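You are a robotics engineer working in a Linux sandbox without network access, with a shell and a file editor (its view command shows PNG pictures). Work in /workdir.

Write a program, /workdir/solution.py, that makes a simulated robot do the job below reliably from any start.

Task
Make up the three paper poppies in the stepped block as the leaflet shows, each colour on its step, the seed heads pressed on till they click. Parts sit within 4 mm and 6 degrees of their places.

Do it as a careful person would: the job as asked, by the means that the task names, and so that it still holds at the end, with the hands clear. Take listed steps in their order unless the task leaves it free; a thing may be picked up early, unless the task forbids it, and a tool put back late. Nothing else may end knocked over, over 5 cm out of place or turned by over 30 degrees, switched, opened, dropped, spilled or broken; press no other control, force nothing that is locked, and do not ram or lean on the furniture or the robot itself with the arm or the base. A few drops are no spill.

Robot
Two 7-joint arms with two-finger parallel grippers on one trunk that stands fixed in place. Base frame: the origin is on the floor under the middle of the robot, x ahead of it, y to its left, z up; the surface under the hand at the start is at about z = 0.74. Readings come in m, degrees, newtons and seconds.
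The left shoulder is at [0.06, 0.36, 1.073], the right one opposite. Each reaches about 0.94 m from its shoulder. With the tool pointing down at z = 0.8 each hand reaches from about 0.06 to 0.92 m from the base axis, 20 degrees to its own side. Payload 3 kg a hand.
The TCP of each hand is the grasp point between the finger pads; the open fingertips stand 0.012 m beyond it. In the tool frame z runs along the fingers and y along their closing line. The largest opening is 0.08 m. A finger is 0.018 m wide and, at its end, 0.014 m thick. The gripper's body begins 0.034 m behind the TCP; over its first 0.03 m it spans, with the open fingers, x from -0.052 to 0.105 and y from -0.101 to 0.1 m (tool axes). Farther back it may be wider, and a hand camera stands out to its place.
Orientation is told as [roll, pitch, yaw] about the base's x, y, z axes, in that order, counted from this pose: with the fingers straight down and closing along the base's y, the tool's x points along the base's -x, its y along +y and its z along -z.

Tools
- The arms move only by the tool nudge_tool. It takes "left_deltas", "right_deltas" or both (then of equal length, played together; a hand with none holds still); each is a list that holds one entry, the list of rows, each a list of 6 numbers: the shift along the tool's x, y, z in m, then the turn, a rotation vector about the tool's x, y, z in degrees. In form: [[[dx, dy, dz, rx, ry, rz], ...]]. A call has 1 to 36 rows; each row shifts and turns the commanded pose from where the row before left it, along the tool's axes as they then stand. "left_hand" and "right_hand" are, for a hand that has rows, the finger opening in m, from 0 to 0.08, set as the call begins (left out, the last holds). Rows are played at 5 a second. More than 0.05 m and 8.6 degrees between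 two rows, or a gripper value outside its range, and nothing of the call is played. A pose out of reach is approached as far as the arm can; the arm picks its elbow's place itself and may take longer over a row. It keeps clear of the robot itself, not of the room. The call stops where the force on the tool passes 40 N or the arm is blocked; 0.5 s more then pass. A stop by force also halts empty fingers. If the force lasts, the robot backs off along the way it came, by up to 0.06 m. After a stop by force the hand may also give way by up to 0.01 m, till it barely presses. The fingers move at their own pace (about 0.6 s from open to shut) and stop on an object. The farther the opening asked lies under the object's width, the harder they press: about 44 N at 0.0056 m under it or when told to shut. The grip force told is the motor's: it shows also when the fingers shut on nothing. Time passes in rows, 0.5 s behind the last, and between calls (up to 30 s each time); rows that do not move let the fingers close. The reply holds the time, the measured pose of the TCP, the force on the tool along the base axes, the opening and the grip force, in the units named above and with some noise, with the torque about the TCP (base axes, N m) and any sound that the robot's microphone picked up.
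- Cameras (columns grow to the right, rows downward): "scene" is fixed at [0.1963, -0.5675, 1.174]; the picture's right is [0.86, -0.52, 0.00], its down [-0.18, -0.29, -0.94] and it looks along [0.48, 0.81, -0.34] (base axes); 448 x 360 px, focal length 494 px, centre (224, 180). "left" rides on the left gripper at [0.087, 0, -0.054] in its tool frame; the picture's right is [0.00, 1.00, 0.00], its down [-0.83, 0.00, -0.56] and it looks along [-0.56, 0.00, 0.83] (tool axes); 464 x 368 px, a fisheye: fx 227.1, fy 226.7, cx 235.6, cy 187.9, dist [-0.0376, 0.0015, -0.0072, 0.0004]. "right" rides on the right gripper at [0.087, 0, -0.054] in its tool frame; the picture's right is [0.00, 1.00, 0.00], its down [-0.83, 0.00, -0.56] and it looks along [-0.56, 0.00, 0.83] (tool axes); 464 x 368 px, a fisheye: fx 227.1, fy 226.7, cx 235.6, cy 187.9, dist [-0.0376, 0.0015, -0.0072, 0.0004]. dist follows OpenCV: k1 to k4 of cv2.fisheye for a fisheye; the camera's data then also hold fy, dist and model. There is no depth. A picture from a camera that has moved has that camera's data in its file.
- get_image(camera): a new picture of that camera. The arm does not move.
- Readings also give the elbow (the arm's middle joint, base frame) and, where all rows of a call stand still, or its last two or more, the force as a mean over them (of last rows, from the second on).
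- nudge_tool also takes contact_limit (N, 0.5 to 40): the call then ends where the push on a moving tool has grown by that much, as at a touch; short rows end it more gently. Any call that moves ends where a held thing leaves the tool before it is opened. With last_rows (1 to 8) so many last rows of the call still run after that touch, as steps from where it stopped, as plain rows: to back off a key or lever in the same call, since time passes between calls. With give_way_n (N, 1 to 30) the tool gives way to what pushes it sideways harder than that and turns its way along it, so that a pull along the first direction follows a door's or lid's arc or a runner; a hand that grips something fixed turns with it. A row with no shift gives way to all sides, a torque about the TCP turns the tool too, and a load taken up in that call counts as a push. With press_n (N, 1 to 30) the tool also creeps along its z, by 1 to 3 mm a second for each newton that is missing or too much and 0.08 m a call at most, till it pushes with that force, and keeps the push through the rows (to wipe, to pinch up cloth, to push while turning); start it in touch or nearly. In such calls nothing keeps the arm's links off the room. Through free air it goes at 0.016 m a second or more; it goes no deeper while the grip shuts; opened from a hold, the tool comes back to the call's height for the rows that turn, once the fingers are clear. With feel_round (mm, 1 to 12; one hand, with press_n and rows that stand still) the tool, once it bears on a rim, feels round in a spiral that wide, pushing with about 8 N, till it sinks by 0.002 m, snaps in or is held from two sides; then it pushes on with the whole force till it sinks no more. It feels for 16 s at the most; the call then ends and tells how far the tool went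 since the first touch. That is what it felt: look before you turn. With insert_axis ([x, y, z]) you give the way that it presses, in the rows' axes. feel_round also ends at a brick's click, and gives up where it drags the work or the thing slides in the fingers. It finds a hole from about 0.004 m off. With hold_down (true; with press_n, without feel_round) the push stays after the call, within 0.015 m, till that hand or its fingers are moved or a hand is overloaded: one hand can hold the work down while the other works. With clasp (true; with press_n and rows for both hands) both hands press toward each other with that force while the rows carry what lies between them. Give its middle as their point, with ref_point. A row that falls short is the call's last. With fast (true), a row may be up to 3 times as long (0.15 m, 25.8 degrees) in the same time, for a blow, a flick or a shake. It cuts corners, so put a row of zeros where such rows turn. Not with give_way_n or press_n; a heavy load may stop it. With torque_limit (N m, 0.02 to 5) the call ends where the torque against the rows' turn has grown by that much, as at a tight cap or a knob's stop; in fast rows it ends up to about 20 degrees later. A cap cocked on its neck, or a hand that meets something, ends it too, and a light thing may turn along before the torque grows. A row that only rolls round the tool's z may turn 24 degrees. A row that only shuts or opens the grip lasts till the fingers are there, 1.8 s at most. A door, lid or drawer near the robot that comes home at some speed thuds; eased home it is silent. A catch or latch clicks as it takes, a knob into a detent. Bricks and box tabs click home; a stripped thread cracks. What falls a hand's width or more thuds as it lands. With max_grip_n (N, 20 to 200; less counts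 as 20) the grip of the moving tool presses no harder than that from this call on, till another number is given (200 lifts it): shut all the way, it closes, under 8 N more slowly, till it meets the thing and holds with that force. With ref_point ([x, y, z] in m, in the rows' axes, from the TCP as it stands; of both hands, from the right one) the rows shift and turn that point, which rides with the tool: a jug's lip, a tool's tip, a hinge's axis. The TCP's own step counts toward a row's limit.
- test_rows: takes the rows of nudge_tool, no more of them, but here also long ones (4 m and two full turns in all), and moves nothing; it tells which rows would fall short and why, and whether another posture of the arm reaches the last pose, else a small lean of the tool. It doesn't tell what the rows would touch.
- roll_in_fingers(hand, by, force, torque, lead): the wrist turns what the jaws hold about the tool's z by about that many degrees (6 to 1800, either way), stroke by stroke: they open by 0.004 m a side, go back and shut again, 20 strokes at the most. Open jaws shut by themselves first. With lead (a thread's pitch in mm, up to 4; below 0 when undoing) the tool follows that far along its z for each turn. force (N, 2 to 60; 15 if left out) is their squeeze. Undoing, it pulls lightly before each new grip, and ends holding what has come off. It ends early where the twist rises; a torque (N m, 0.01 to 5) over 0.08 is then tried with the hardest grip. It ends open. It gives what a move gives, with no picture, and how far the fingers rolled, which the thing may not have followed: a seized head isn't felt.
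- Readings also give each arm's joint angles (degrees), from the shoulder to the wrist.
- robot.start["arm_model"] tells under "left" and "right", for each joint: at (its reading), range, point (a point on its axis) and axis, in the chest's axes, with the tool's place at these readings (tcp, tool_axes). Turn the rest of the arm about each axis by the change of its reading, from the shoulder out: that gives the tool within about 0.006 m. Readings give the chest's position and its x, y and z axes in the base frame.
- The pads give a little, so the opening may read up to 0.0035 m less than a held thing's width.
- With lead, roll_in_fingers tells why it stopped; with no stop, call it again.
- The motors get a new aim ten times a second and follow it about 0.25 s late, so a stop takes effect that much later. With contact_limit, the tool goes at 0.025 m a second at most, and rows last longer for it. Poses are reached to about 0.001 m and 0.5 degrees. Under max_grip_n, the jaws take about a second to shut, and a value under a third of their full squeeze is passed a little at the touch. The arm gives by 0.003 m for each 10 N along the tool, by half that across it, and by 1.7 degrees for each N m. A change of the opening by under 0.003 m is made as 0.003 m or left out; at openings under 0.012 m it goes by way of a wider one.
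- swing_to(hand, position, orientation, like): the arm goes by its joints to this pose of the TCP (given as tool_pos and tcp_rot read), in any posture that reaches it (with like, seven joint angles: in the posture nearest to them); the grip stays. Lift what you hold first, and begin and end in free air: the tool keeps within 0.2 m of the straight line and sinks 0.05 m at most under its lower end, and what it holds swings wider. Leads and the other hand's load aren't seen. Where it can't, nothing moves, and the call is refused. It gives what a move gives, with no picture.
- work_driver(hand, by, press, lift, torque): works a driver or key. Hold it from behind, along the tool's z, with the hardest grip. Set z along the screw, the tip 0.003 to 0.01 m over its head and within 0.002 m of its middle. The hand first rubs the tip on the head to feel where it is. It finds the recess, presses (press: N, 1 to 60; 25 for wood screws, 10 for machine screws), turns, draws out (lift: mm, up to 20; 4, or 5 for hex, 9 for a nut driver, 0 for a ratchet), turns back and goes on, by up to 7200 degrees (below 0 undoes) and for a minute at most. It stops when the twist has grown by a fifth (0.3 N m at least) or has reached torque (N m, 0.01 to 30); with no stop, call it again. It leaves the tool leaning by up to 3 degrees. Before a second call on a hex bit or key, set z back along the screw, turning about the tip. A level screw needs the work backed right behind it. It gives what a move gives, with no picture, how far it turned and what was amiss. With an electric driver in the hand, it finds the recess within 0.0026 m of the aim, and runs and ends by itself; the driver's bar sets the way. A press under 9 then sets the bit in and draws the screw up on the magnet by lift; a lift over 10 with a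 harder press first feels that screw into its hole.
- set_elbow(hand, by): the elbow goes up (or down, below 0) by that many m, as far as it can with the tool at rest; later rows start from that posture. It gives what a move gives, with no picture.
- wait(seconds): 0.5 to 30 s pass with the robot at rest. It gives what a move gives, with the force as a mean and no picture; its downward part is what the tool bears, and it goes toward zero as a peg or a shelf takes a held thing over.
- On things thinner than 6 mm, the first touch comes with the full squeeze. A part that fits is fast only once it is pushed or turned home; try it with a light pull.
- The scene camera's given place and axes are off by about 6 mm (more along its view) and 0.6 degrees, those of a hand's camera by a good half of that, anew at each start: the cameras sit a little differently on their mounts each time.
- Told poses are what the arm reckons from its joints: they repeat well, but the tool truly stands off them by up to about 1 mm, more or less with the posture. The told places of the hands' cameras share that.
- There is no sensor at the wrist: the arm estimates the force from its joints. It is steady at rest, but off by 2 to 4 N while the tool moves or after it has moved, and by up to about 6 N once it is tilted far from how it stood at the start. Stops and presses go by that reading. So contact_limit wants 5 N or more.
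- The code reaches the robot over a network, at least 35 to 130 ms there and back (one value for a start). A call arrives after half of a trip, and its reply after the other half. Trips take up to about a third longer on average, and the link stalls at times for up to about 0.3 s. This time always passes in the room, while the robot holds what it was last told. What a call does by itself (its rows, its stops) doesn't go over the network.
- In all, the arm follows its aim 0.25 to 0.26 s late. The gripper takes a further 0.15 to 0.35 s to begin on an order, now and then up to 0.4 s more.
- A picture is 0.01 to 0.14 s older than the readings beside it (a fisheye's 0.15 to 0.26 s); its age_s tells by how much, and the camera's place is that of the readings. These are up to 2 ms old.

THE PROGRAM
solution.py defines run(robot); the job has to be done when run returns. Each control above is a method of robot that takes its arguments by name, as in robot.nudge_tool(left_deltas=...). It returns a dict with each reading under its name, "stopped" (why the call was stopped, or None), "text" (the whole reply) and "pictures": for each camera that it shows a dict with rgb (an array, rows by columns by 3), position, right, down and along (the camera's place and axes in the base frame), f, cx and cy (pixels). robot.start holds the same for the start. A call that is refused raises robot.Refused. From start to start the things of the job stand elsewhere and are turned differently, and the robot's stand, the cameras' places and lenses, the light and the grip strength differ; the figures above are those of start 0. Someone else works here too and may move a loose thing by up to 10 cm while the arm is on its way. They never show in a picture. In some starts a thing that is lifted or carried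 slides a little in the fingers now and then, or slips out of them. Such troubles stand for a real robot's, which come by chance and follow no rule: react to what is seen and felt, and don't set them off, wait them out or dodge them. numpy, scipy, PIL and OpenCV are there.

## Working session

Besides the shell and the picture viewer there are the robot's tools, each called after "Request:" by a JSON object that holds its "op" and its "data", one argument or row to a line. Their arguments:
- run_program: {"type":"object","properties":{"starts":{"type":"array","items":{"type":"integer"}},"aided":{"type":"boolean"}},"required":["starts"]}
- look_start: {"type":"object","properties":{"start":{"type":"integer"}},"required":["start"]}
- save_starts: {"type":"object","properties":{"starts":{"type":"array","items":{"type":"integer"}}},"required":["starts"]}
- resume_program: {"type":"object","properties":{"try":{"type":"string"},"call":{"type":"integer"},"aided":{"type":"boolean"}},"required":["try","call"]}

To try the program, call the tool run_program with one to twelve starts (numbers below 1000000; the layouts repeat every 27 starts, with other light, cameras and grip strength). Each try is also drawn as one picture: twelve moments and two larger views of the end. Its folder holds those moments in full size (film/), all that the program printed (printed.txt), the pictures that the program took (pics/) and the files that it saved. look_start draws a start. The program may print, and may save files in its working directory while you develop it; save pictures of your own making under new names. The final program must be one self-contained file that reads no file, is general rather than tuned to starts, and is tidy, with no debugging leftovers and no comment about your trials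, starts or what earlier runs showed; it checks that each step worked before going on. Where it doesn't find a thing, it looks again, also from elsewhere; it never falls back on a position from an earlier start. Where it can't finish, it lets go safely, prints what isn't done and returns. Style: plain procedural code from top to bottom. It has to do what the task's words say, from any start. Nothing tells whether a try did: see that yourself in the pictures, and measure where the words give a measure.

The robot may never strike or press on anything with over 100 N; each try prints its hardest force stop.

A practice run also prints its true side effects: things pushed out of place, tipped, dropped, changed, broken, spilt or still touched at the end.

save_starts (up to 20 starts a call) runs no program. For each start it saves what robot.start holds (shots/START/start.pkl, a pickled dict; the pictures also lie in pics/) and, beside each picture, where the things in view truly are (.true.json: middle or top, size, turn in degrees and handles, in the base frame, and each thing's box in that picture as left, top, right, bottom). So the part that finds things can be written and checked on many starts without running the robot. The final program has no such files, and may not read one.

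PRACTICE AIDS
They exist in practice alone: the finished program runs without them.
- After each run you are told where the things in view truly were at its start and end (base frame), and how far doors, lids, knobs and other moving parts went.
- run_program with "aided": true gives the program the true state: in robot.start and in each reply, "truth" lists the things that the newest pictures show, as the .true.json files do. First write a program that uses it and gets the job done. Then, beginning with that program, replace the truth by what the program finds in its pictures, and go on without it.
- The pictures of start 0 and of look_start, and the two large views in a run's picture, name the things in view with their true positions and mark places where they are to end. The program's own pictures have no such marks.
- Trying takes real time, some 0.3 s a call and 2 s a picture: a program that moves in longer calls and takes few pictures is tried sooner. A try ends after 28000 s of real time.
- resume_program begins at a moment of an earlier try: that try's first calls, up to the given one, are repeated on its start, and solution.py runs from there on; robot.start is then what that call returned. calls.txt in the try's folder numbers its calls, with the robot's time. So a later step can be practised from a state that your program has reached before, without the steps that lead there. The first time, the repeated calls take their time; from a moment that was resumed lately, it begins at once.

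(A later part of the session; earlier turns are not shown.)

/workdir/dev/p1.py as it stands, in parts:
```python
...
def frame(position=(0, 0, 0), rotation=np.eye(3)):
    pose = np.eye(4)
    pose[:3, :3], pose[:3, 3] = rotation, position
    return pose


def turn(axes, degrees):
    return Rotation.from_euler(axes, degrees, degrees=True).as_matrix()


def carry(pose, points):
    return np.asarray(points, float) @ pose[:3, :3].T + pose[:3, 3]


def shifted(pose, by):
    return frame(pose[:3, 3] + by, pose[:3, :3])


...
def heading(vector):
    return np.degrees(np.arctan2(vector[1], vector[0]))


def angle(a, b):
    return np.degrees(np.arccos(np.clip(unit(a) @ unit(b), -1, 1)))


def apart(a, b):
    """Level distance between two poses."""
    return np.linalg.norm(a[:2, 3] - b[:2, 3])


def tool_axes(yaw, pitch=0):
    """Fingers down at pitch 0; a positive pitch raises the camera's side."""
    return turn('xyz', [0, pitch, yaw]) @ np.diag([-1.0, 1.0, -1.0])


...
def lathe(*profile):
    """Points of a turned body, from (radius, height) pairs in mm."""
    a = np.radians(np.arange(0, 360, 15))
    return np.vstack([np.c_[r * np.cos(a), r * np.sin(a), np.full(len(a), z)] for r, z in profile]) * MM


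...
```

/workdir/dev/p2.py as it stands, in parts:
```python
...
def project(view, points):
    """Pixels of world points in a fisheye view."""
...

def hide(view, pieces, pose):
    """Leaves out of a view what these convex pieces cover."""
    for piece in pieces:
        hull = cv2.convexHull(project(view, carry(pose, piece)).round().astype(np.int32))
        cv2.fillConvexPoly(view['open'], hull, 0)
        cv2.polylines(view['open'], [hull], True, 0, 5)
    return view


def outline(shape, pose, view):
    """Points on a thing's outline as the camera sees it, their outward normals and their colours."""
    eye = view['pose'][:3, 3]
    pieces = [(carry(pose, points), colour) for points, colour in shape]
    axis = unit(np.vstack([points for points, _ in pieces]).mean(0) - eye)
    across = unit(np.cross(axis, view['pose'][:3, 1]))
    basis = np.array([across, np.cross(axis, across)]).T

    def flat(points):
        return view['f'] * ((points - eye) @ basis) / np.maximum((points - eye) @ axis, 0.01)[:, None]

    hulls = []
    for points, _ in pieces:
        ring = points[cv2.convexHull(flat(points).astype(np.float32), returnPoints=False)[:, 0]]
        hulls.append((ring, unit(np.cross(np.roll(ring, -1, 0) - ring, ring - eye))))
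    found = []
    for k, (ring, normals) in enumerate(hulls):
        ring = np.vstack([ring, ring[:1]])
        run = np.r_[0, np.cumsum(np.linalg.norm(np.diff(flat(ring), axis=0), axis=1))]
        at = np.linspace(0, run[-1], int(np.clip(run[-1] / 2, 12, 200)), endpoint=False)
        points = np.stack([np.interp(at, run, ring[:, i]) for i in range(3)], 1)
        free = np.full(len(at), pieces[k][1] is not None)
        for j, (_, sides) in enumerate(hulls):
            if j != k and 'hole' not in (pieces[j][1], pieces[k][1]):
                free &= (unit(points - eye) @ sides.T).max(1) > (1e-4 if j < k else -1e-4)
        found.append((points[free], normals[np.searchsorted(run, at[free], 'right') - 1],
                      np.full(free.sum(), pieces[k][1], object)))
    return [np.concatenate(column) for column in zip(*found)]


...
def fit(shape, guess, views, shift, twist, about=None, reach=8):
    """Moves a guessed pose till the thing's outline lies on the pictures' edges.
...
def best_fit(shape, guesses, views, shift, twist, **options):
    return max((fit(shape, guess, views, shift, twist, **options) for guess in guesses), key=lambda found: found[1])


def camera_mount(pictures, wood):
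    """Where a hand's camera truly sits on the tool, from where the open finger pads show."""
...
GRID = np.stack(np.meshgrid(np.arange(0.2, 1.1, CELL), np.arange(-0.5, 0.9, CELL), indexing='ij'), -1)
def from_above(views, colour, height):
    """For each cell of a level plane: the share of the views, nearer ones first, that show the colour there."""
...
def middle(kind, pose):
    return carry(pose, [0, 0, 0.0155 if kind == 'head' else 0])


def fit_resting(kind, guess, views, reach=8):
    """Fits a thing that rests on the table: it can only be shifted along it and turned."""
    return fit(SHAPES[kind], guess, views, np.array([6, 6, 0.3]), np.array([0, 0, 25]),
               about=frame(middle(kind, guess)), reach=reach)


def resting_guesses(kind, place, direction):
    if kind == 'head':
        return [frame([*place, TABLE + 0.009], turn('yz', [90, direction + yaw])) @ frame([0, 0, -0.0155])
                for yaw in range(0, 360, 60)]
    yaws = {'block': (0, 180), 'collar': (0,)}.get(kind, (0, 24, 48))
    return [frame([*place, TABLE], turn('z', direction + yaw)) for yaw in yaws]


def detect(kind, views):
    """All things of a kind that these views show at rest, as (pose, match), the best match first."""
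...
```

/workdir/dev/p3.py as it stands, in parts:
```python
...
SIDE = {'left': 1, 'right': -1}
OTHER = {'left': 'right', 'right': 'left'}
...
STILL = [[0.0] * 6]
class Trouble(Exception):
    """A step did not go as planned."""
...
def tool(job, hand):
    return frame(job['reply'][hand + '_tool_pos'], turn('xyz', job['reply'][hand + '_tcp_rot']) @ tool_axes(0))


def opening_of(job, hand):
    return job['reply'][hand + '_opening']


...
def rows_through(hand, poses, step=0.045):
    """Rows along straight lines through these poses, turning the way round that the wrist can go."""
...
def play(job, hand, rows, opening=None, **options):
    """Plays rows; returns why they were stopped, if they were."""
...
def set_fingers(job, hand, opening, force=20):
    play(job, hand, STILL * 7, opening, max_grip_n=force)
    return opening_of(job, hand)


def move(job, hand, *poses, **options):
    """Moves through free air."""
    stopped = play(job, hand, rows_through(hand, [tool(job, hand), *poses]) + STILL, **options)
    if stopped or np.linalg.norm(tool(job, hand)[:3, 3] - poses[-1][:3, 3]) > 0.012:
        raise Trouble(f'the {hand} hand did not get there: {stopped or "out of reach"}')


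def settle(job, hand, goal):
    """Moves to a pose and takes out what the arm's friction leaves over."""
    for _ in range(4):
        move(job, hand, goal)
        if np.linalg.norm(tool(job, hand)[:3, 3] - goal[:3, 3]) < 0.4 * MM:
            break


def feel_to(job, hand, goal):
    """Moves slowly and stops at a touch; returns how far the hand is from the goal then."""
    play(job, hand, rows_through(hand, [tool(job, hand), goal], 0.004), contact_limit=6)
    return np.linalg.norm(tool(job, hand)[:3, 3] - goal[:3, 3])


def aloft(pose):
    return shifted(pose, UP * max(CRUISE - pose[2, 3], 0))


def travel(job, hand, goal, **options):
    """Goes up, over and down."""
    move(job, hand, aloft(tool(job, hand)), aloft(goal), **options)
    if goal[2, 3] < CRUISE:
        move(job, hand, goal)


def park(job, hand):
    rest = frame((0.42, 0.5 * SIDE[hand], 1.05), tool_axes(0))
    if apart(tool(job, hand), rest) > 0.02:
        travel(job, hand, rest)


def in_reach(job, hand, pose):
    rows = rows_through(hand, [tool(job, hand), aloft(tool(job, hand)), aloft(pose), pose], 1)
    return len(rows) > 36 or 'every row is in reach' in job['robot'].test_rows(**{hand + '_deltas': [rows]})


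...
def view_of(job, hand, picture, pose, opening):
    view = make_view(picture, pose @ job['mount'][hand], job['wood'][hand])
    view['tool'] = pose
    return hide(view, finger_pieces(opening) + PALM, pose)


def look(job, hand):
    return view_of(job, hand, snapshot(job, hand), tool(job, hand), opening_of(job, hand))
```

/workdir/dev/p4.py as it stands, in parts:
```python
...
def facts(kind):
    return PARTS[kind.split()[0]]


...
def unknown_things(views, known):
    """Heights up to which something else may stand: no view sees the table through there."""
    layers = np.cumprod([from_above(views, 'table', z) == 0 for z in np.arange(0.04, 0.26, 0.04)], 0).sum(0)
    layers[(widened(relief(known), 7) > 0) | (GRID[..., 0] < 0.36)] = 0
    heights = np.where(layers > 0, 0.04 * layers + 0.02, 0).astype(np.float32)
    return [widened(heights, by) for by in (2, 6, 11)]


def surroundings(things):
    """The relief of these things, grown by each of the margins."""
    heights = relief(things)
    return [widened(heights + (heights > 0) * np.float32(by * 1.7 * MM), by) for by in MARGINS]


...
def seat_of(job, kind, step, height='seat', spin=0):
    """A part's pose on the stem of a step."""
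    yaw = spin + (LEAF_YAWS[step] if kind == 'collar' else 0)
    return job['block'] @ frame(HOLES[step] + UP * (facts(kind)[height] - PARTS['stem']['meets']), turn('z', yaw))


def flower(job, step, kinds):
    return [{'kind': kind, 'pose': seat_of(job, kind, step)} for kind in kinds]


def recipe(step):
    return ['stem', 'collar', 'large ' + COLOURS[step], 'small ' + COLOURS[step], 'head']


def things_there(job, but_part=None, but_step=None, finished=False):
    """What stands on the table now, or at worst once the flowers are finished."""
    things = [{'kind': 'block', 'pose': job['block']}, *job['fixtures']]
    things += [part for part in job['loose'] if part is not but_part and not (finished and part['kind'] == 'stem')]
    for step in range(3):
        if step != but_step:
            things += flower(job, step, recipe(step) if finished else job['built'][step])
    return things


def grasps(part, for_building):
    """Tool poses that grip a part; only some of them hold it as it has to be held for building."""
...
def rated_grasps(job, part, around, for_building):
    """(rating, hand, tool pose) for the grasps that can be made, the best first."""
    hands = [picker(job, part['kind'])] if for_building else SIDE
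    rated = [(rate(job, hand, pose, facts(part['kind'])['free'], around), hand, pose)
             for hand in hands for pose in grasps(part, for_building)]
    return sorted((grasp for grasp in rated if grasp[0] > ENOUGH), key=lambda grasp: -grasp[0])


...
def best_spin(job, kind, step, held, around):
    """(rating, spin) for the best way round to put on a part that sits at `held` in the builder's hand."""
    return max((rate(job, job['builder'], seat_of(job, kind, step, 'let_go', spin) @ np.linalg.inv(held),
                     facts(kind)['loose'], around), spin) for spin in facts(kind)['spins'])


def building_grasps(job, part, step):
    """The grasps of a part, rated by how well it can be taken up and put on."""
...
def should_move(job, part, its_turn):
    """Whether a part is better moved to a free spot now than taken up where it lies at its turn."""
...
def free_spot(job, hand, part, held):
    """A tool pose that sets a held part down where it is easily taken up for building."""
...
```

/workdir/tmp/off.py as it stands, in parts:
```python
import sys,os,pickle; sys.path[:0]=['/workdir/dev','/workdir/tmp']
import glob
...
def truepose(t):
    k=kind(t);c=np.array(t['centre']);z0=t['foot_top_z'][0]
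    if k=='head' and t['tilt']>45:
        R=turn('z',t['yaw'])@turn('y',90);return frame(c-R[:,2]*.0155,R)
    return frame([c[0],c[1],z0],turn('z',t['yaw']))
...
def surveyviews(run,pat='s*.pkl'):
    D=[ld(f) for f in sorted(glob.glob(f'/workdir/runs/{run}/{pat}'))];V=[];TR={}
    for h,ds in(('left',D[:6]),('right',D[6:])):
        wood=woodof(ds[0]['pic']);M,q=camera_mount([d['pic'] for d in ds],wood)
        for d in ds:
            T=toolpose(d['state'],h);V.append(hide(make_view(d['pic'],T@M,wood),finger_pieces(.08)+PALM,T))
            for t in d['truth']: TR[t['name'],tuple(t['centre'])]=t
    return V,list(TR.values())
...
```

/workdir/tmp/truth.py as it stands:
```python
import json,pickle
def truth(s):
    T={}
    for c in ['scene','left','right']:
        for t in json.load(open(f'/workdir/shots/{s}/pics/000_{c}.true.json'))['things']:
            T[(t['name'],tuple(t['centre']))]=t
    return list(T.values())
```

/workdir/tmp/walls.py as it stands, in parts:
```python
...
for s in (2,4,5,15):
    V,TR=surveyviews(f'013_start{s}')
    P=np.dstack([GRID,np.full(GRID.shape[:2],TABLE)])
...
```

```bash
cd /workdir && python3 - <<'E'
s=open('dev/p2.py').read()
old=s[s.index('def hide('):s.index('def outline(')]
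new='''def hide(view, pieces, pose):
    """The view without what these convex pieces cover."""
    mask = view['open'].copy()
    for piece in pieces:
        hull = cv2.convexHull(project(view, carry(pose, piece)).round().astype(np.int32))
        cv2.fillConvexPoly(mask, hull, 0)
        cv2.polylines(mask, [hull], True, 0, 5)
    return {**view, 'open': mask}


def hide_things(view, things):
    for thing in things:
        view = hide(view, [points for points, _ in SHAPES[thing['kind']]], thing['pose'])
    return view


'''
s=s.replace(old,new)
open('dev/p2.py','w').write(s)
E
cat > dev/p5.py <<'E'
# ---------------------------------------------------------------- the survey

SURVEY = {'left': [(0.42, 0.55), (0.74, 0.55), (0.77, 0.3), (0.74, 0.08), (0.42, 0.08), (0.42, 0.3)],
          'right': [(0.42, -0.15), (0.6, 0.0), (0.76, -0.15)]}
SEEN = 0.5


def in_hand(job):
    """The held part as a thing in the room, in a list that is empty if nothing is held."""
    held = job['held']
    return [{'kind': held['kind'], 'pose': tool(job, held['hand']) @ held['pose']}] if held else []


def look_round(job, shift, yaw):
    views = []
    for hand, places in SURVEY.items():
        park(job, OTHER[hand])
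        shots = []
        for place in places:
            travel(job, hand, frame([*np.add(place, shift), 1.05], tool_axes(-yaw * SIDE[hand])))
            shots.append((snapshot(job, hand), tool(job, hand), in_hand(job)))
        if hand not in job['mount']:
            pictures = [shot[0] for shot in shots]
            job['wood'][hand] = np.median([picture['rgb'][20:200, 90:380] for picture in pictures], (0, 1, 2))
            job['mount'][hand], match = camera_mount(pictures, job['wood'][hand])
            if match < SEEN:
                job['mount'][hand] = CAMERA
        views += [hide_things(view_of(job, hand, picture, pose, opening_of(job, hand)), held)
                  for picture, pose, held in shots]
    return views


def still_needed(job):
    kinds = [kind for step in range(3) for kind in recipe(step)[len(job['built'][step]):]]
    for thing in in_hand(job):
        kinds.remove(thing['kind'])
    return kinds


def find_loose(job, views):
    built = [thing for step in range(3) for thing in flower(job, step, job['built'][step])]
    views = [hide_things(view, built) for view in views]
    needed, parts = still_needed(job), []
    for kind in dict.fromkeys(needed):
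        found = []
        for pose, match in detect(kind, views):
            if match > SEEN and all(apart(pose, other) > 0.015 for other in found):
                found.append(pose)
        parts += [{'kind': kind, 'pose': pose} for pose in found[:needed.count(kind)]]
    return parts


def survey(job):
    """Finds the block, the loose parts and what else is in the way; looks from elsewhere while some are missing."""
    views, blocks = [], []
    for shift, yaw in (((0, 0), 0), ((-0.06, -0.1), 60), ((-0.03, 0.06), -40)):
        views += look_round(job, shift, yaw)
        blocks = [pose for pose, match in detect('block', views) if match > SEEN]
        if blocks:
            job['block'] = blocks[0]
            job['loose'] = find_loose(job, views)
            if len(job['loose']) == len(still_needed(job)):
                break
    if not blocks:
        raise Trouble('the block is not to be seen')
    job.setdefault('builder', 'left' if job['block'][1, 3] > 0 else 'right')
    stems = sorted((part['pose'][:3, 3] for part in job['loose'] if part['kind'] == 'stem'), key=lambda foot: foot[1])
    if len(stems) == 3:
        rack = frame([*stems[1][:2], TABLE], turn('z', heading(stems[2] - stems[0])))
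        job['fixtures'] = [{'kind': 'rack', 'pose': rack}]
    job['unknown'] = unknown_things(views, things_there(job))
    job['bare'] = from_above(views, 'table', 0) > 0
    job['surveyed'] = True


# ---------------------------------------------------------------- taking parts up and setting them down

def close_look(part, views):
    """The pose of a loose part from close views."""
    kind, pose = part['kind'], part['pose']
    if kind == 'stem':
        found = fit(SHAPES[kind], pose, views, np.array([4, 4, 0.5]), np.array([1, 1, 0]), reach=12)
    else:
        guesses = [pose]
        if len(views) == 1:
            guesses += resting_guesses(kind, middle(kind, pose)[:2], heading(pose[:3, 2 if kind == 'head' else 0]))
        found = max((fit_resting(kind, guess, views, 12) for guess in guesses), key=lambda tried: tried[1])
    if found[1] < SEEN or np.linalg.norm(middle(kind, found[0]) - middle(kind, pose)) > 0.015:
        raise Trouble(f'the {kind} is not where it was')
    return found[0]


def nearest_grasp(part, like, for_building):
    return min(grasps(part, for_building), key=lambda pose: np.linalg.norm(pose[:3, :3] - like[:3, :3]))


def check_hold(job):
    least, most = facts(job['held']['kind'])['holding']
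    if not least < opening_of(job, job['held']['hand']) < most:
        kind, job['held'] = job['held']['kind'], None
        raise Trouble(f'the {kind} is not in the hand')


def take_up(job, part, rated, for_building):
    """Takes a loose part with the first of the rated grasps that the arm reaches."""
    kind, how = part['kind'], facts(part['kind'])
    hand, planned = next(((hand, pose) for _, hand, pose in rated if in_reach(job, hand, pose)), (None, None))
    if hand is None:
        raise Trouble(f'no hand can get at the {kind}')
    park(job, OTHER[hand])
    travel(job, hand, shifted(planned, UP * 0.04), opening=how['free'], max_grip_n=how['force'])
    views = [look(job, hand)]
    part['pose'] = close_look(part, views)
    grasp = nearest_grasp(part, planned, for_building)
    if angle(grasp[:3, 1], planned[:3, 1]) > 20:
        return
    settle(job, hand, shifted(grasp, UP * 0.036))
    if feel_to(job, hand, grasp) > 0.003:
        raise Trouble(f'something is in the way at the {kind}')
    settle(job, hand, grasp)
    views.append(look(job, hand))
    part['pose'] = close_look(part, views)
    settle(job, hand, frame(nearest_grasp(part, grasp, for_building)[:3, 3], grasp[:3, :3]))
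    width = set_fingers(job, hand, how['shut'], how['force'])
    if not how['holding'][0] < width < how['holding'][1]:
        set_fingers(job, hand, how['free'])
        raise Trouble(f'the fingers missed the {kind}')
    job['loose'] = [other for other in job['loose'] if other is not part]
    job['held'] = {'kind': kind, 'hand': hand, 'pose': np.linalg.inv(tool(job, hand)) @ part['pose'],
                   'rested': part['pose'], 'for_building': for_building}
    move(job, hand, shifted(tool(job, hand), UP * 0.04), step=0.01)
    check_hold(job)


def set_down(job):
    held = job['held']
    kind, hand = held['kind'], held['hand']
    spot = free_spot(job, hand, {'kind': kind, 'pose': held['rested']}, held['pose'])
    park(job, OTHER[hand])
    travel(job, hand, shifted(spot, UP * 0.025))
    check_hold(job)
    feel_to(job, hand, shifted(spot, UP * 0.001))
    set_fingers(job, hand, facts(kind)['free'])
    part = {'kind': kind, 'pose': spot @ held['pose']}
    job['held'] = None
    job['loose'].append(part)
    move(job, hand, shifted(spot, UP * 0.045), step=0.015)
    part['pose'] = close_look(part, [look(job, hand)])


def make_room(job, kind):
    """Moves the parts to free spots that could not be taken up well where they lie."""
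    for part in list(job['loose']):
        if part.get('moved', 0) < 2 and should_move(job, part, part['kind'] == kind):
            take_up(job, part, rated_grasps(job, part, surroundings(things_there(job, part)), False), False)
            if job['held']:
                set_down(job)
                job['loose'][-1]['moved'] = part.get('moved', 0) + 1


def fetch(job, kind, step):
    choices = [(part, building_grasps(job, part, step)) for part in job['loose'] if part['kind'] == kind]
    choices = [(part, rated) for part, rated in choices if rated]
    if not choices:
        raise Trouble(f'no {kind} is within reach')
    take_up(job, *max(choices, key=lambda choice: choice[1][0][0]), True)


# ---------------------------------------------------------------- building

PLANTED = [(lathe((4.3, 24), (4.3, 112)), 'green'), *SHAPES['stem'][1:]]
SEARCH = [np.zeros(3)] + [turn('z', a) @ [r, 0, 0] for r, stride in ((0.0012, 90), (0.0026, 60))
                          for a in range(0, 360, stride)]


def tipped(a, b):
    """The least rotation that brings direction a to direction b."""
    return Rotation.align_vectors([b], [a])[0].as_matrix()


def squared(kind, pose):
    """A part's pose in the hand once the pads have centred it."""
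    point = carry(pose, UP * facts(kind)['grip'])
    return frame(point * [1, 0, 1], tipped(pose[:3, 2], pose[:3, 2] * [1, 0, 1])) @ frame(-point) @ pose


def measure_hold(job, views):
    """Fits the held part in the hand's own axes: it may have slid or swung between the pads."""
    held = job['held']
    views = [{**view, 'pose': job['mount'][held['hand']]} for view in views]
    guess = squared(held['kind'], held['pose'])
    spin = 0 if held['kind'] in ('stem', 'head') else 3
    about = frame(carry(guess, UP * facts(held['kind'])['grip']))
    held['pose'], match = fit(SHAPES[held['kind']], guess, views, np.array([0.3, 0.3, 1]), np.array([0.3, 1, spin]),
                              about=about, reach=10)
    if match < 0.3:
        raise Trouble(f"the {held['kind']} does not sit in the hand as it should")


def hand_over(job):
    """The other hand holds the head by its black end; the builder takes it by the top."""
    taker = job['builder']
    giver = OTHER[taker]
    park(job, taker)
    travel(job, giver, frame((0.45, 0, 1.0), tool_axes(-90 * SIDE[giver], -45)))
    check_hold(job)
    measure_hold(job, [look(job, giver)])
    head = in_hand(job)[0]['pose']
    axes = tool_axes(-90 * SIDE[taker], -45)
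    grasp = frame(carry(head, HEAD_TO_PRESS[:3, 3]), tipped(axes[:, 2], -head[:3, 2]) @ axes)
    views = []
    for aside in (-0.02, 0.02):
        move(job, taker, grasp @ frame([0, aside, -0.045]), opening=0.034)
        views.append(look(job, taker))
    head, match = fit(SHAPES['head'][1:], head, views, 2, 0.5, about=grasp, reach=10)
    if match < 0.3:
        raise Trouble('the head is not seen in the other hand')
    grasp = frame(carry(head, HEAD_TO_PRESS[:3, 3]), grasp[:3, :3])
    settle(job, taker, grasp @ frame([0, 0, -0.018]))
    if feel_to(job, taker, grasp) > 0.003:
        raise Trouble('the hands touch')
    settle(job, taker, grasp)
    if not 0.013 < set_fingers(job, taker, 0, 200) < 0.02:
        set_fingers(job, taker, 0.034)
        raise Trouble('the fingers missed the head')
    job['held'].update(hand=taker, pose=np.linalg.inv(tool(job, taker)) @ head)
    set_fingers(job, giver, 0.034)
    move(job, taker, grasp @ frame([0, 0, -0.08]), step=0.02)
    check_hold(job)
    park(job, giver)


def find_mouth(job, step, views):
    """Where the next part has to enter: the step's hole, or the tip of the stem that stands in it."""
    built = job['built'][step]
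    if not built:
        block, match = fit_resting('block', job['block'], views)
        if match > SEEN:
            job['block'] = block
            hole = frame(carry(block, HOLES[step]))
            pose, match = fit([(lathe((4.7, 0)), 'hole')], hole, views, np.array([1, 1, 0.3]), 0, reach=4)
        point = np.zeros(3)
    elif len(built) < 3:
        shape = PLANTED + [(carry(frame(UP * 0.05), SHAPES['collar'][0][0]), 'green')] * (len(built) - 1)
        pose, match = fit(shape, seat_of(job, 'stem', step), views, np.array([1.5, 1.5, 0.4]), np.array([1, 1, 0]))
        point = UP * PARTS['collar']['meets']
    else:
        guesses = [seat_of(job, built[2], step, spin=spin) for spin in (0, 24, 48)]
        pose, match = best_fit(SHAPES[built[2]][:-1], guesses, views, np.array([3, 3, 0.4]), np.array([1, 1, 20]),
                               about=frame(seat_of(job, 'head', step, 'meets')[:3, 3]))
        point = UP * (PARTS['large']['meets'] - PARTS['large']['seat'])
    if match < 0.4:
        raise Trouble(f'the {COLOURS[step]} flower is not where it was')
    return carry(pose, point)


def press_home(job, hand):
    """Presses the head on in small steps till it clicks, and eases off; the hand is kept over the pin."""
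    start = tool(job, hand)
    resting = job['reply'][hand + '_contact_force'][2]
    job['heard'].clear()

    def push(by):
        pose = tool(job, hand)
        goal = frame([*start[:2, 3], pose[2, 3] - by], start[:3, :3])
        play(job, hand, rows_through(hand, [pose, goal], 0.001) + STILL * 2)
        return job['reply'][hand + '_contact_force'][2] - resting

    force = 0
    for _ in range(16):
        force = push(0.0015)
        if job['heard'] or force > 34 or start[2, 3] - tool(job, hand)[2, 3] > 0.009:
            break
    for _ in range(8):
        if force > 3:
            force = push(-0.002)
    return any('snap' in sound or 'click' in sound for sound in job['heard'])


def check_seated(job, kind, step, view):
    """Makes sure from a picture that a part sits on its stem; a small cup is hidden by the large one."""
    kind = recipe(step)[2] if kind.startswith('small') else kind
    shape = {'stem': PLANTED, 'head': SHAPES['head'][1:]}.get(kind, SHAPES[kind])
    seat = seat_of(job, kind, step)
    guesses = [seat_of(job, kind, step, spin=spin) for spin in ((0, 24, 48) if 'large' in kind else (0,))]
    pose, match = best_fit(shape, guesses, [view], np.array([2, 2, 2]), np.array([2, 2, 15]))
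    if match < 0.4 or np.linalg.norm(pose[:3, 3] - seat[:3, 3]) > 0.006 or angle(pose[:3, 2], UP) > 8:
        raise Trouble(f'the {kind} does not sit on the {COLOURS[step]} flower')


def put_on(job, step):
    held = job['held']
    kind, hand, how = held['kind'], held['hand'], facts(held['kind'])
    rating, spin = best_spin(job, kind, step, held['pose'], surroundings(things_there(job, but_step=step)))
    if rating == -np.inf:
        raise Trouble(f'the hand cannot bring the {kind} to its place')
    entry = seat_of(job, kind, step, 'meets', spin)
    over = shifted(entry, UP * 0.026) @ np.linalg.inv(squared(kind, held['pose']))
    park(job, OTHER[hand])
    travel(job, hand, over @ frame([0, -0.025, 0]))
    views = [look(job, hand)]
    move(job, hand, over @ frame([0, 0.025, 0]))
    views.append(look(job, hand))
    check_hold(job)
    measure_hold(job, [hide_things(view, flower(job, step, job['built'][step])) for view in views])
    views = [hide_things(view, [{'kind': kind, 'pose': view['tool'] @ held['pose']}]) for view in views]
    entry = frame(find_mouth(job, step, views), entry[:3, :3]) @ np.linalg.inv(held['pose'])
    depth = how['meets'] - how['let_go']
    move(job, hand, shifted(entry, UP * 0.015))
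    height = 0
    for offset in SEARCH:
        settle(job, hand, shifted(entry, offset + UP * (height + 0.004)))
        if feel_to(job, hand, shifted(entry, offset - UP * depth)) < depth / 3 + 0.0005:
            break
        check_hold(job)
        height = tool(job, hand)[2, 3] - entry[2, 3]
    else:
        raise Trouble(f'the {kind} does not go on')
    check_hold(job)
    if kind == 'head' and not press_home(job, hand):
        raise Trouble('the head does not click')
    set_fingers(job, hand, how['loose'])
    job['held'] = None
    move(job, hand, shifted(tool(job, hand), UP * 0.045), step=0.01)
    check_seated(job, kind, step, look(job, hand))
    job['built'][step].append(kind)


def add_part(job, kind, step):
    if not job['surveyed']:
        survey(job)
    if job['held'] and not job['held']['for_building']:
        set_down(job)
    for _ in range(3):
        if not job['held']:
            make_room(job, kind)
            fetch(job, kind, step)
    if not job['held']:
        raise Trouble(f'the {kind} does not lie as it seems to')
    if job['held']['hand'] != job['builder']:
        hand_over(job)
    put_on(job, step)


def recover(job):
    """Gets the hands clear after a trouble, and has the table looked over anew."""
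    job['surveyed'] = False
    for hand in SIDE:
        pose = tool(job, hand)
        play(job, hand, rows_through(hand, [pose, aloft(pose)], 0.015) + STILL)
    if job['held']:
        check_hold(job)


def run(robot):
    job = {'robot': robot, 'reply': robot.start, 'heard': [], 'mount': {}, 'wood': {}, 'surveyed': False,
           'loose': [], 'fixtures': [], 'held': None, 'built': [[], [], []]}
    for layer in range(5):
        for step in (2, 1, 0):
            kind = recipe(step)[layer]
            for attempt in range(4):
                try:
                    add_part(job, kind, step)
                    break
                except Trouble as trouble:
                    print(f'{trouble}; trying again')
                    try:
                        recover(job)
                    except Trouble as trouble:
                        print(trouble)
            else:
                print(f'Not done: the {kind} of the {COLOURS[step]} flower and what comes after it.')
                return
    for hand in SIDE:
        park(job, hand)
    print('The three poppies are made up.')
E
python3 - <<'E'
s=open('/workdir/dev/p3.py').read()
s=s.replace('''def move(job, hand, *poses, **options):
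    """Moves through free air."""
    stopped = play(job, hand, rows_through(hand, [tool(job, hand), *poses]) + STILL, **options)''','''def move(job, hand, *poses, step=0.045, **options):
    """Moves through free air."""
    stopped = play(job, hand, rows_through(hand, [tool(job, hand), *poses], step) + STILL, **options)''')
open('/workdir/dev/p3.py','w').write(s)
E
cat > dev/dbg.py <<'E'


# ================================================================ DEV ONLY
import pickle, time, sys
np.set_printoptions(precision=1, suppress=True, linewidth=200)
LOG = open('log.txt', 'w'); DBG = {'n': 0, 'truth': None, 'calls': 0}
def log(*a):
    print(*a, file=LOG); LOG.flush()
def wrap(name, before=None, after=None):
    f = globals()[name]
    def g(*a, **k):
        if before: before(*a, **k)
        r = f(*a, **k)
        if after: after(r, *a, **k)
        return r
    globals()[name] = g
def tkind(t):
    n = t['name']
    return n.replace(' petal cup', '') if 'cup' in n else n.split()[-1]
def snapshot(job, hand):
    r = job['robot'].get_image(camera=hand); p = r['pictures'][hand]
    DBG['n'] += 1; DBG['truth'] = r.get('truth')
    st = {k: v for k, v in job['reply'].items() if k not in ('pictures', 'truth')}
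    keep = {k: v for k, v in job.items() if k in ('mount', 'wood', 'held', 'built', 'block', 'loose', 'fixtures', 'builder')}
    pickle.dump({'pic': p, 'truth': r.get('truth'), 'state': st, 'hand': hand, 'job': keep, 'why': [f.name for f in __import__('traceback').extract_stack()][-5:]}, open('p%03d.pkl' % DBG['n'], 'wb'))
    log('  pic', DBG['n'], hand)
    return p
def vs(kind, pose):
    if not DBG['truth']: return ''
    c = carry(pose, UP * {'stem': .0685, 'collar': .011, 'head': .0155, 'large': .0145, 'small': .0135}.get(kind.split()[0], .027))
    ts = [t for t in DBG['truth'] if tkind(t) == kind]
    if not ts: return 'no truth'
    t = min(ts, key=lambda t: np.linalg.norm(c - t['centre']))
    ax = pose[:3, 2] if kind == 'head' else pose[:3, 0]
    return f"est-true {(c - t['centre']) * 1000} tilt {angle(pose[:3, 2], UP):.1f}/{t['tilt']} yaw {heading(ax):.0f}/{t['yaw']}"
def a_play(r, job, hand, rows, opening=None, **o):
    DBG['calls'] += 1
    rp = job['reply']
    ex = [l for l in rp['text'].split('\n') if not l.startswith(('left_', 'right_', 'chest', 'time_s', 'pictures', 'left joints', 'right joints', 'stopped in'))]
    log(f"    t={rp['time_s']:.0f} {hand[0]} n={len(rows)} {sys._getframe(2).f_code.co_name}", np.array(rp[hand + '_tool_pos']) * 1000, rp[hand + '_tcp_rot'], 'F', rp[hand + '_contact_force'], 'op', rp[hand + '_opening'], r or '', ex or '')
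wrap('play', after=a_play)
def a_fit(r, *a, **k): DBG['match'] = r[1]
wrap('fit', after=a_fit); wrap('best_fit', after=a_fit); wrap('fit_resting', after=a_fit)
wrap('close_look', after=lambda r, part, views: log(f"  close {part['kind']} v{len(views)} m{DBG['match']:.2f} moved {(r[:3, 3] - part['pose'][:3, 3]) * 1000}", vs(part['kind'], r)))
def b_hold(job, views): DBG['h0'] = squared(job['held']['kind'], job['held']['pose'])
def a_hold(r, job, views):
    h = job['held']; d = h['pose'][:3, 3] - DBG['h0'][:3, 3]
    log(f"  hold {h['kind']} m{DBG['match']:.2f} at {h['pose'][:3, 3] * 1000} change {d * 1000} {angle(h['pose'][:3, 2], DBG['h0'][:3, 2]):.1f}deg", vs(h['kind'], tool(job, h['hand']) @ h['pose']))
wrap('measure_hold', b_hold, a_hold)
wrap('find_mouth', after=lambda r, job, step, views: log(f"  mouth m{DBG['match']:.2f} {r * 1000} off nominal {(r - seat_of(job, job['held']['kind'], step, 'meets')[:3, 3]) * 1000}"))
wrap('check_seated', lambda job, kind, step, view: log('  seated?', kind, vs(kind, seat_of(job, kind, step))), lambda r, *a: log(f"  seated m{DBG['match']:.2f}"))
wrap('take_up', lambda job, part, rated, b: log(f"TAKE {part['kind']} at {part['pose'][:3, 3] * 1000} build={b}", [(round(float(r), 1), h[0], round(heading(p[:3, 1]) - 90), round(angle(p[:3, 2], -UP))) for r, h, p in rated[:3]]))
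wrap('put_on', lambda job, step: log('PUT', job['held']['kind'], step, 'call', DBG['calls']))
wrap('set_down', lambda job: log('DOWN', job['held']['kind']))
wrap('hand_over', lambda job: log('OVER'))
wrap('feel_to', after=lambda r, job, hand, goal: log(f'  feel short {(tool(job, hand)[:3, 3] - goal[:3, 3]) * 1000}'))
wrap('survey', lambda job: log('SURVEY'), lambda r, job: log('SURVEYED', len(job['loose']), 'of', len(still_needed(job)), [np.round((job['mount'][h] - CAMERA)[:3, 3] * 1000, 1) for h in SIDE]))
_init = Trouble.__init__
Trouble.__init__ = lambda self, m: (log('TROUBLE', m, 'match', DBG.get('match')), _init(self, m))[1]
wrap('run', after=lambda r, robot: print('cpu', round(time.process_time()), 'pics', DBG['n'], 'calls', DBG['calls']))
E
cat > mk.sh <<'E'
#!/bin/sh
cd /workdir
cat dev/p[1-9].py > solution.py
[ "$1" = final ] || cat dev/dbg.py >> solution.py
python3 -m py_compile solution.py && rm -rf __pycache__ && wc -l solution.py
E
chmod +x mk.sh && ./mk.sh && cat > tmp/plan.py <<'E'
import sys,time; sys.path.insert(0,'/workdir/tmp')
from off import *
from truth import truth
def mkjob(s):
    T=truth(s)
    b=[t for t in T if kind(t)=='block'][0]
    job={'block':truepose(b),'loose':[{'kind':kind(t),'pose':truepose(t)} for t in T if kind(t)!='block'],'built':[[],[],[]],'builder':'left','held':None}
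    st=sorted((p['pose'][:3,3] for p in job['loose'] if p['kind']=='stem'),key=lambda f:f[1])
    job['fixtures']=[{'kind':'rack','pose':frame([*st[1][:2],TABLE],turn('z',heading(st[2]-st[0])))}]
    job['unknown']=[np.zeros(GRID.shape[:2],np.float32)]*3
    job['bare']=(GRID[...,0]>0.25)&(GRID[...,1]>-0.15)&(GRID[...,1]<0.55)
    return job
def desc(g): return f"{g[0]:.1f}{g[1][0]}/{angle(g[2][:3,2],-UP):.0f}"
for s in map(int,sys.argv[1:]):
    t=time.time();job=mkjob(s);o=[]
    if s in(2,4,5,15):
        V,_=surveyviews(f'013_start{s}');job['unknown']=unknown_things(V,things_there(job))
    for layer in range(5):
        for step in(2,1,0):
            k=recipe(step)[layer]
            for part in list(job['loose']):
                if part.get('moved',0)<2 and should_move(job,part,part['kind']==k):
                    g=rated_grasps(job,part,surroundings(things_there(job,part)),False)[0]
                    held=np.linalg.inv(g[2])@part['pose']
                    job['loose']=[p for p in job['loose'] if p is not part]
                    sp=free_spot(job,g[1],part,held)@held
                    o.append(f"[{part['kind']} {desc(g)}>{sp[0,3]:.2f},{sp[1,3]:.2f}]")
                    job['loose'].append({'kind':part['kind'],'pose':sp,'moved':part.get('moved',0)+1})
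            ch=[(p,building_grasps(job,p,step)) for p in job['loose'] if p['kind']==k];ch=[c for c in ch if c[1]]
            if not ch: o.append('FAIL '+k);continue
            p,r=max(ch,key=lambda c:c[1][0][0]);o.append(k[:2]+desc(r[0]).replace('l/0','').replace('r/0',''))
            job['loose']=[q for q in job['loose'] if q is not p];job['built'][step].append(k)
    print(s,f'{time.time()-t:.0f}s',' '.join(o),flush=True)
E
python3 tmp/plan.py 0 2 4 5 15
```

```text
1122 solution.py
0 6s [head 1.9l/0>0.38,-0.00] [head 4.0l/0>0.44,-0.08] st3.3l/12 st2.9l/12 st2.6l/22 co4.0 co3.8 co3.0 la4.0 la4.0 la3.9 sm3.5 sm2.9 sm3.9 he4.0 he4.0 he3.9
2 11s [small orange 1.7l/12>0.37,0.39] [small pink 3.5l/0>0.37,0.22] [head 2.0l/0>0.36,-0.01] st2.4 st2.3l/12 st3.2l/12 [head 1.0r/12>0.47,0.20] co4.0 co3.8 co1.4 la3.7 la4.0 la3.9 sm4.0 sm3.6 sm4.0 he4.0 he4.0 he3.5
4 13s [small orange 1.8l/12>0.37,0.36] [head 2.6r/38>0.38,-0.06] st2.6l/22 st2.5l/22 st3.2l/12 co4.0 co3.9 co4.0 la2.7 la3.9 la3.9 sm-2.1 sm4.0 sm4.0 he3.6 he2.8 FAIL head
5 10s [collar 1.4l/22>0.37,0.29] [small pink 1.7l/12>0.37,0.44] [head 3.0l/0>0.37,-0.01] [head 4.0l/0>0.48,-0.01] st2.3l/22 [head 0.2r/38>0.44,-0.11] st2.6l/12 st2.3l/22 co4.0 co3.9 co3.9 la3.0 la3.1 la3.9 sm4.0 sm3.9 sm2.9 he4.0 he4.0 he4.0
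15 9s [collar 1.8l/12>0.37,0.12] [small yellow 3.3l/12>0.37,-0.02] [head 3.4l/22>0.53,-0.00] [head 3.7l/12>0.49,0.11] [head 4.0l/0>0.59,0.06] st3.0l/12 st2.6l/12 st2.0l/30 co4.0 co3.9 co3.9 la2.1 la3.5 la4.0 sm3.5 sm4.0 sm4.0 he4.0 he4.0 he3.8
```

Request:
{"op": "run_program", "data": {
  "starts": [0],
  "aided": true
}}

```text
start 0: the program ran to its end; ended at 964 s after 710 calls; force stops 0; side effects: none; picture: runs/016_start0/film.png
truly, at the start (base frame, m): stepped block middle [0.649, 0.236, 0.767], turned -93.0 degrees; poppy stem middle [0.783, 0.013, 0.814], turned -85.0 degrees; leaf collar middle [0.482, 0.094, 0.751], turned -173.0 degrees; large orange petal cup middle [0.643, 0.011, 0.754], turned 101.0 degrees; small orange petal cup middle [0.758, 0.451, 0.753], turned -163.0 degrees; poppy stem middle [0.787, -0.038, 0.814], turned -85.0 degrees; leaf collar middle [0.545, 0.006, 0.751], turned 119.0 degrees; large yellow petal cup middle [0.441, 0.45, 0.754], turned 124.0 degrees; small yellow petal cup middle [0.538, 0.256, 0.753], turned 4.0 degrees; poppy stem middle [0.792, -0.09, 0.814], turned -85.0 degrees; leaf collar middle [0.408, 0.226, 0.751], turned 86.0 degrees; large pink petal cup middle [0.647, 0.482, 0.754], turned 48.0 degrees; small pink petal cup middle [0.766, 0.222, 0.753], turned -37.0 degrees; seed head middle [0.523, 0.334, 0.749], turned 15.0 degrees; seed head middle [0.505, 0.157, 0.749], turned 93.0 degrees; seed head middle [0.551, -0.087, 0.749], turned -5.0 degrees
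truly, at the end (base frame, m): stepped block middle [0.649, 0.236, 0.767], turned -93.0 degrees; poppy stem middle [0.644, 0.143, 0.814], turned -89.0 degrees; leaf collar middle [0.65, 0.237, 0.819], turned -147.0 degrees; large orange petal cup middle [0.654, 0.33, 0.896], turned 119.0 degrees; small orange petal cup middle [0.654, 0.33, 0.903], turned 175.0 degrees; poppy stem middle [0.649, 0.237, 0.826], turned -88.0 degrees; leaf collar middle [0.654, 0.33, 0.831], turned 122.0 degrees; large yellow petal cup middle [0.65, 0.237, 0.884], turned 119.0 degrees; small yellow petal cup middle [0.65, 0.237, 0.891], turned -98.0 degrees; poppy stem middle [0.654, 0.33, 0.838], turned -57.0 degrees; leaf collar middle [0.644, 0.143, 0.807], turned 101.0 degrees; large pink petal cup middle [0.645, 0.143, 0.872], turned -97.0 degrees; small pink petal cup middle [0.645, 0.143, 0.879], turned -94.0 degrees; seed head middle [0.369, 0.007, 0.749], turned 84.0 degrees; seed head middle [0.644, 0.143, 0.89], turned -54.0 degrees; seed head middle [0.649, 0.237, 0.902], turned -72.0 degrees
something is in the way at the head; trying again
the left hand did not get there: out of reach; trying again
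the left hand did not get there: out of reach; trying again
the left hand did not get there: out of reach; trying again
Not done: the head of the orange flower and what comes after it.
cpu 24 pics 134 calls 557
```

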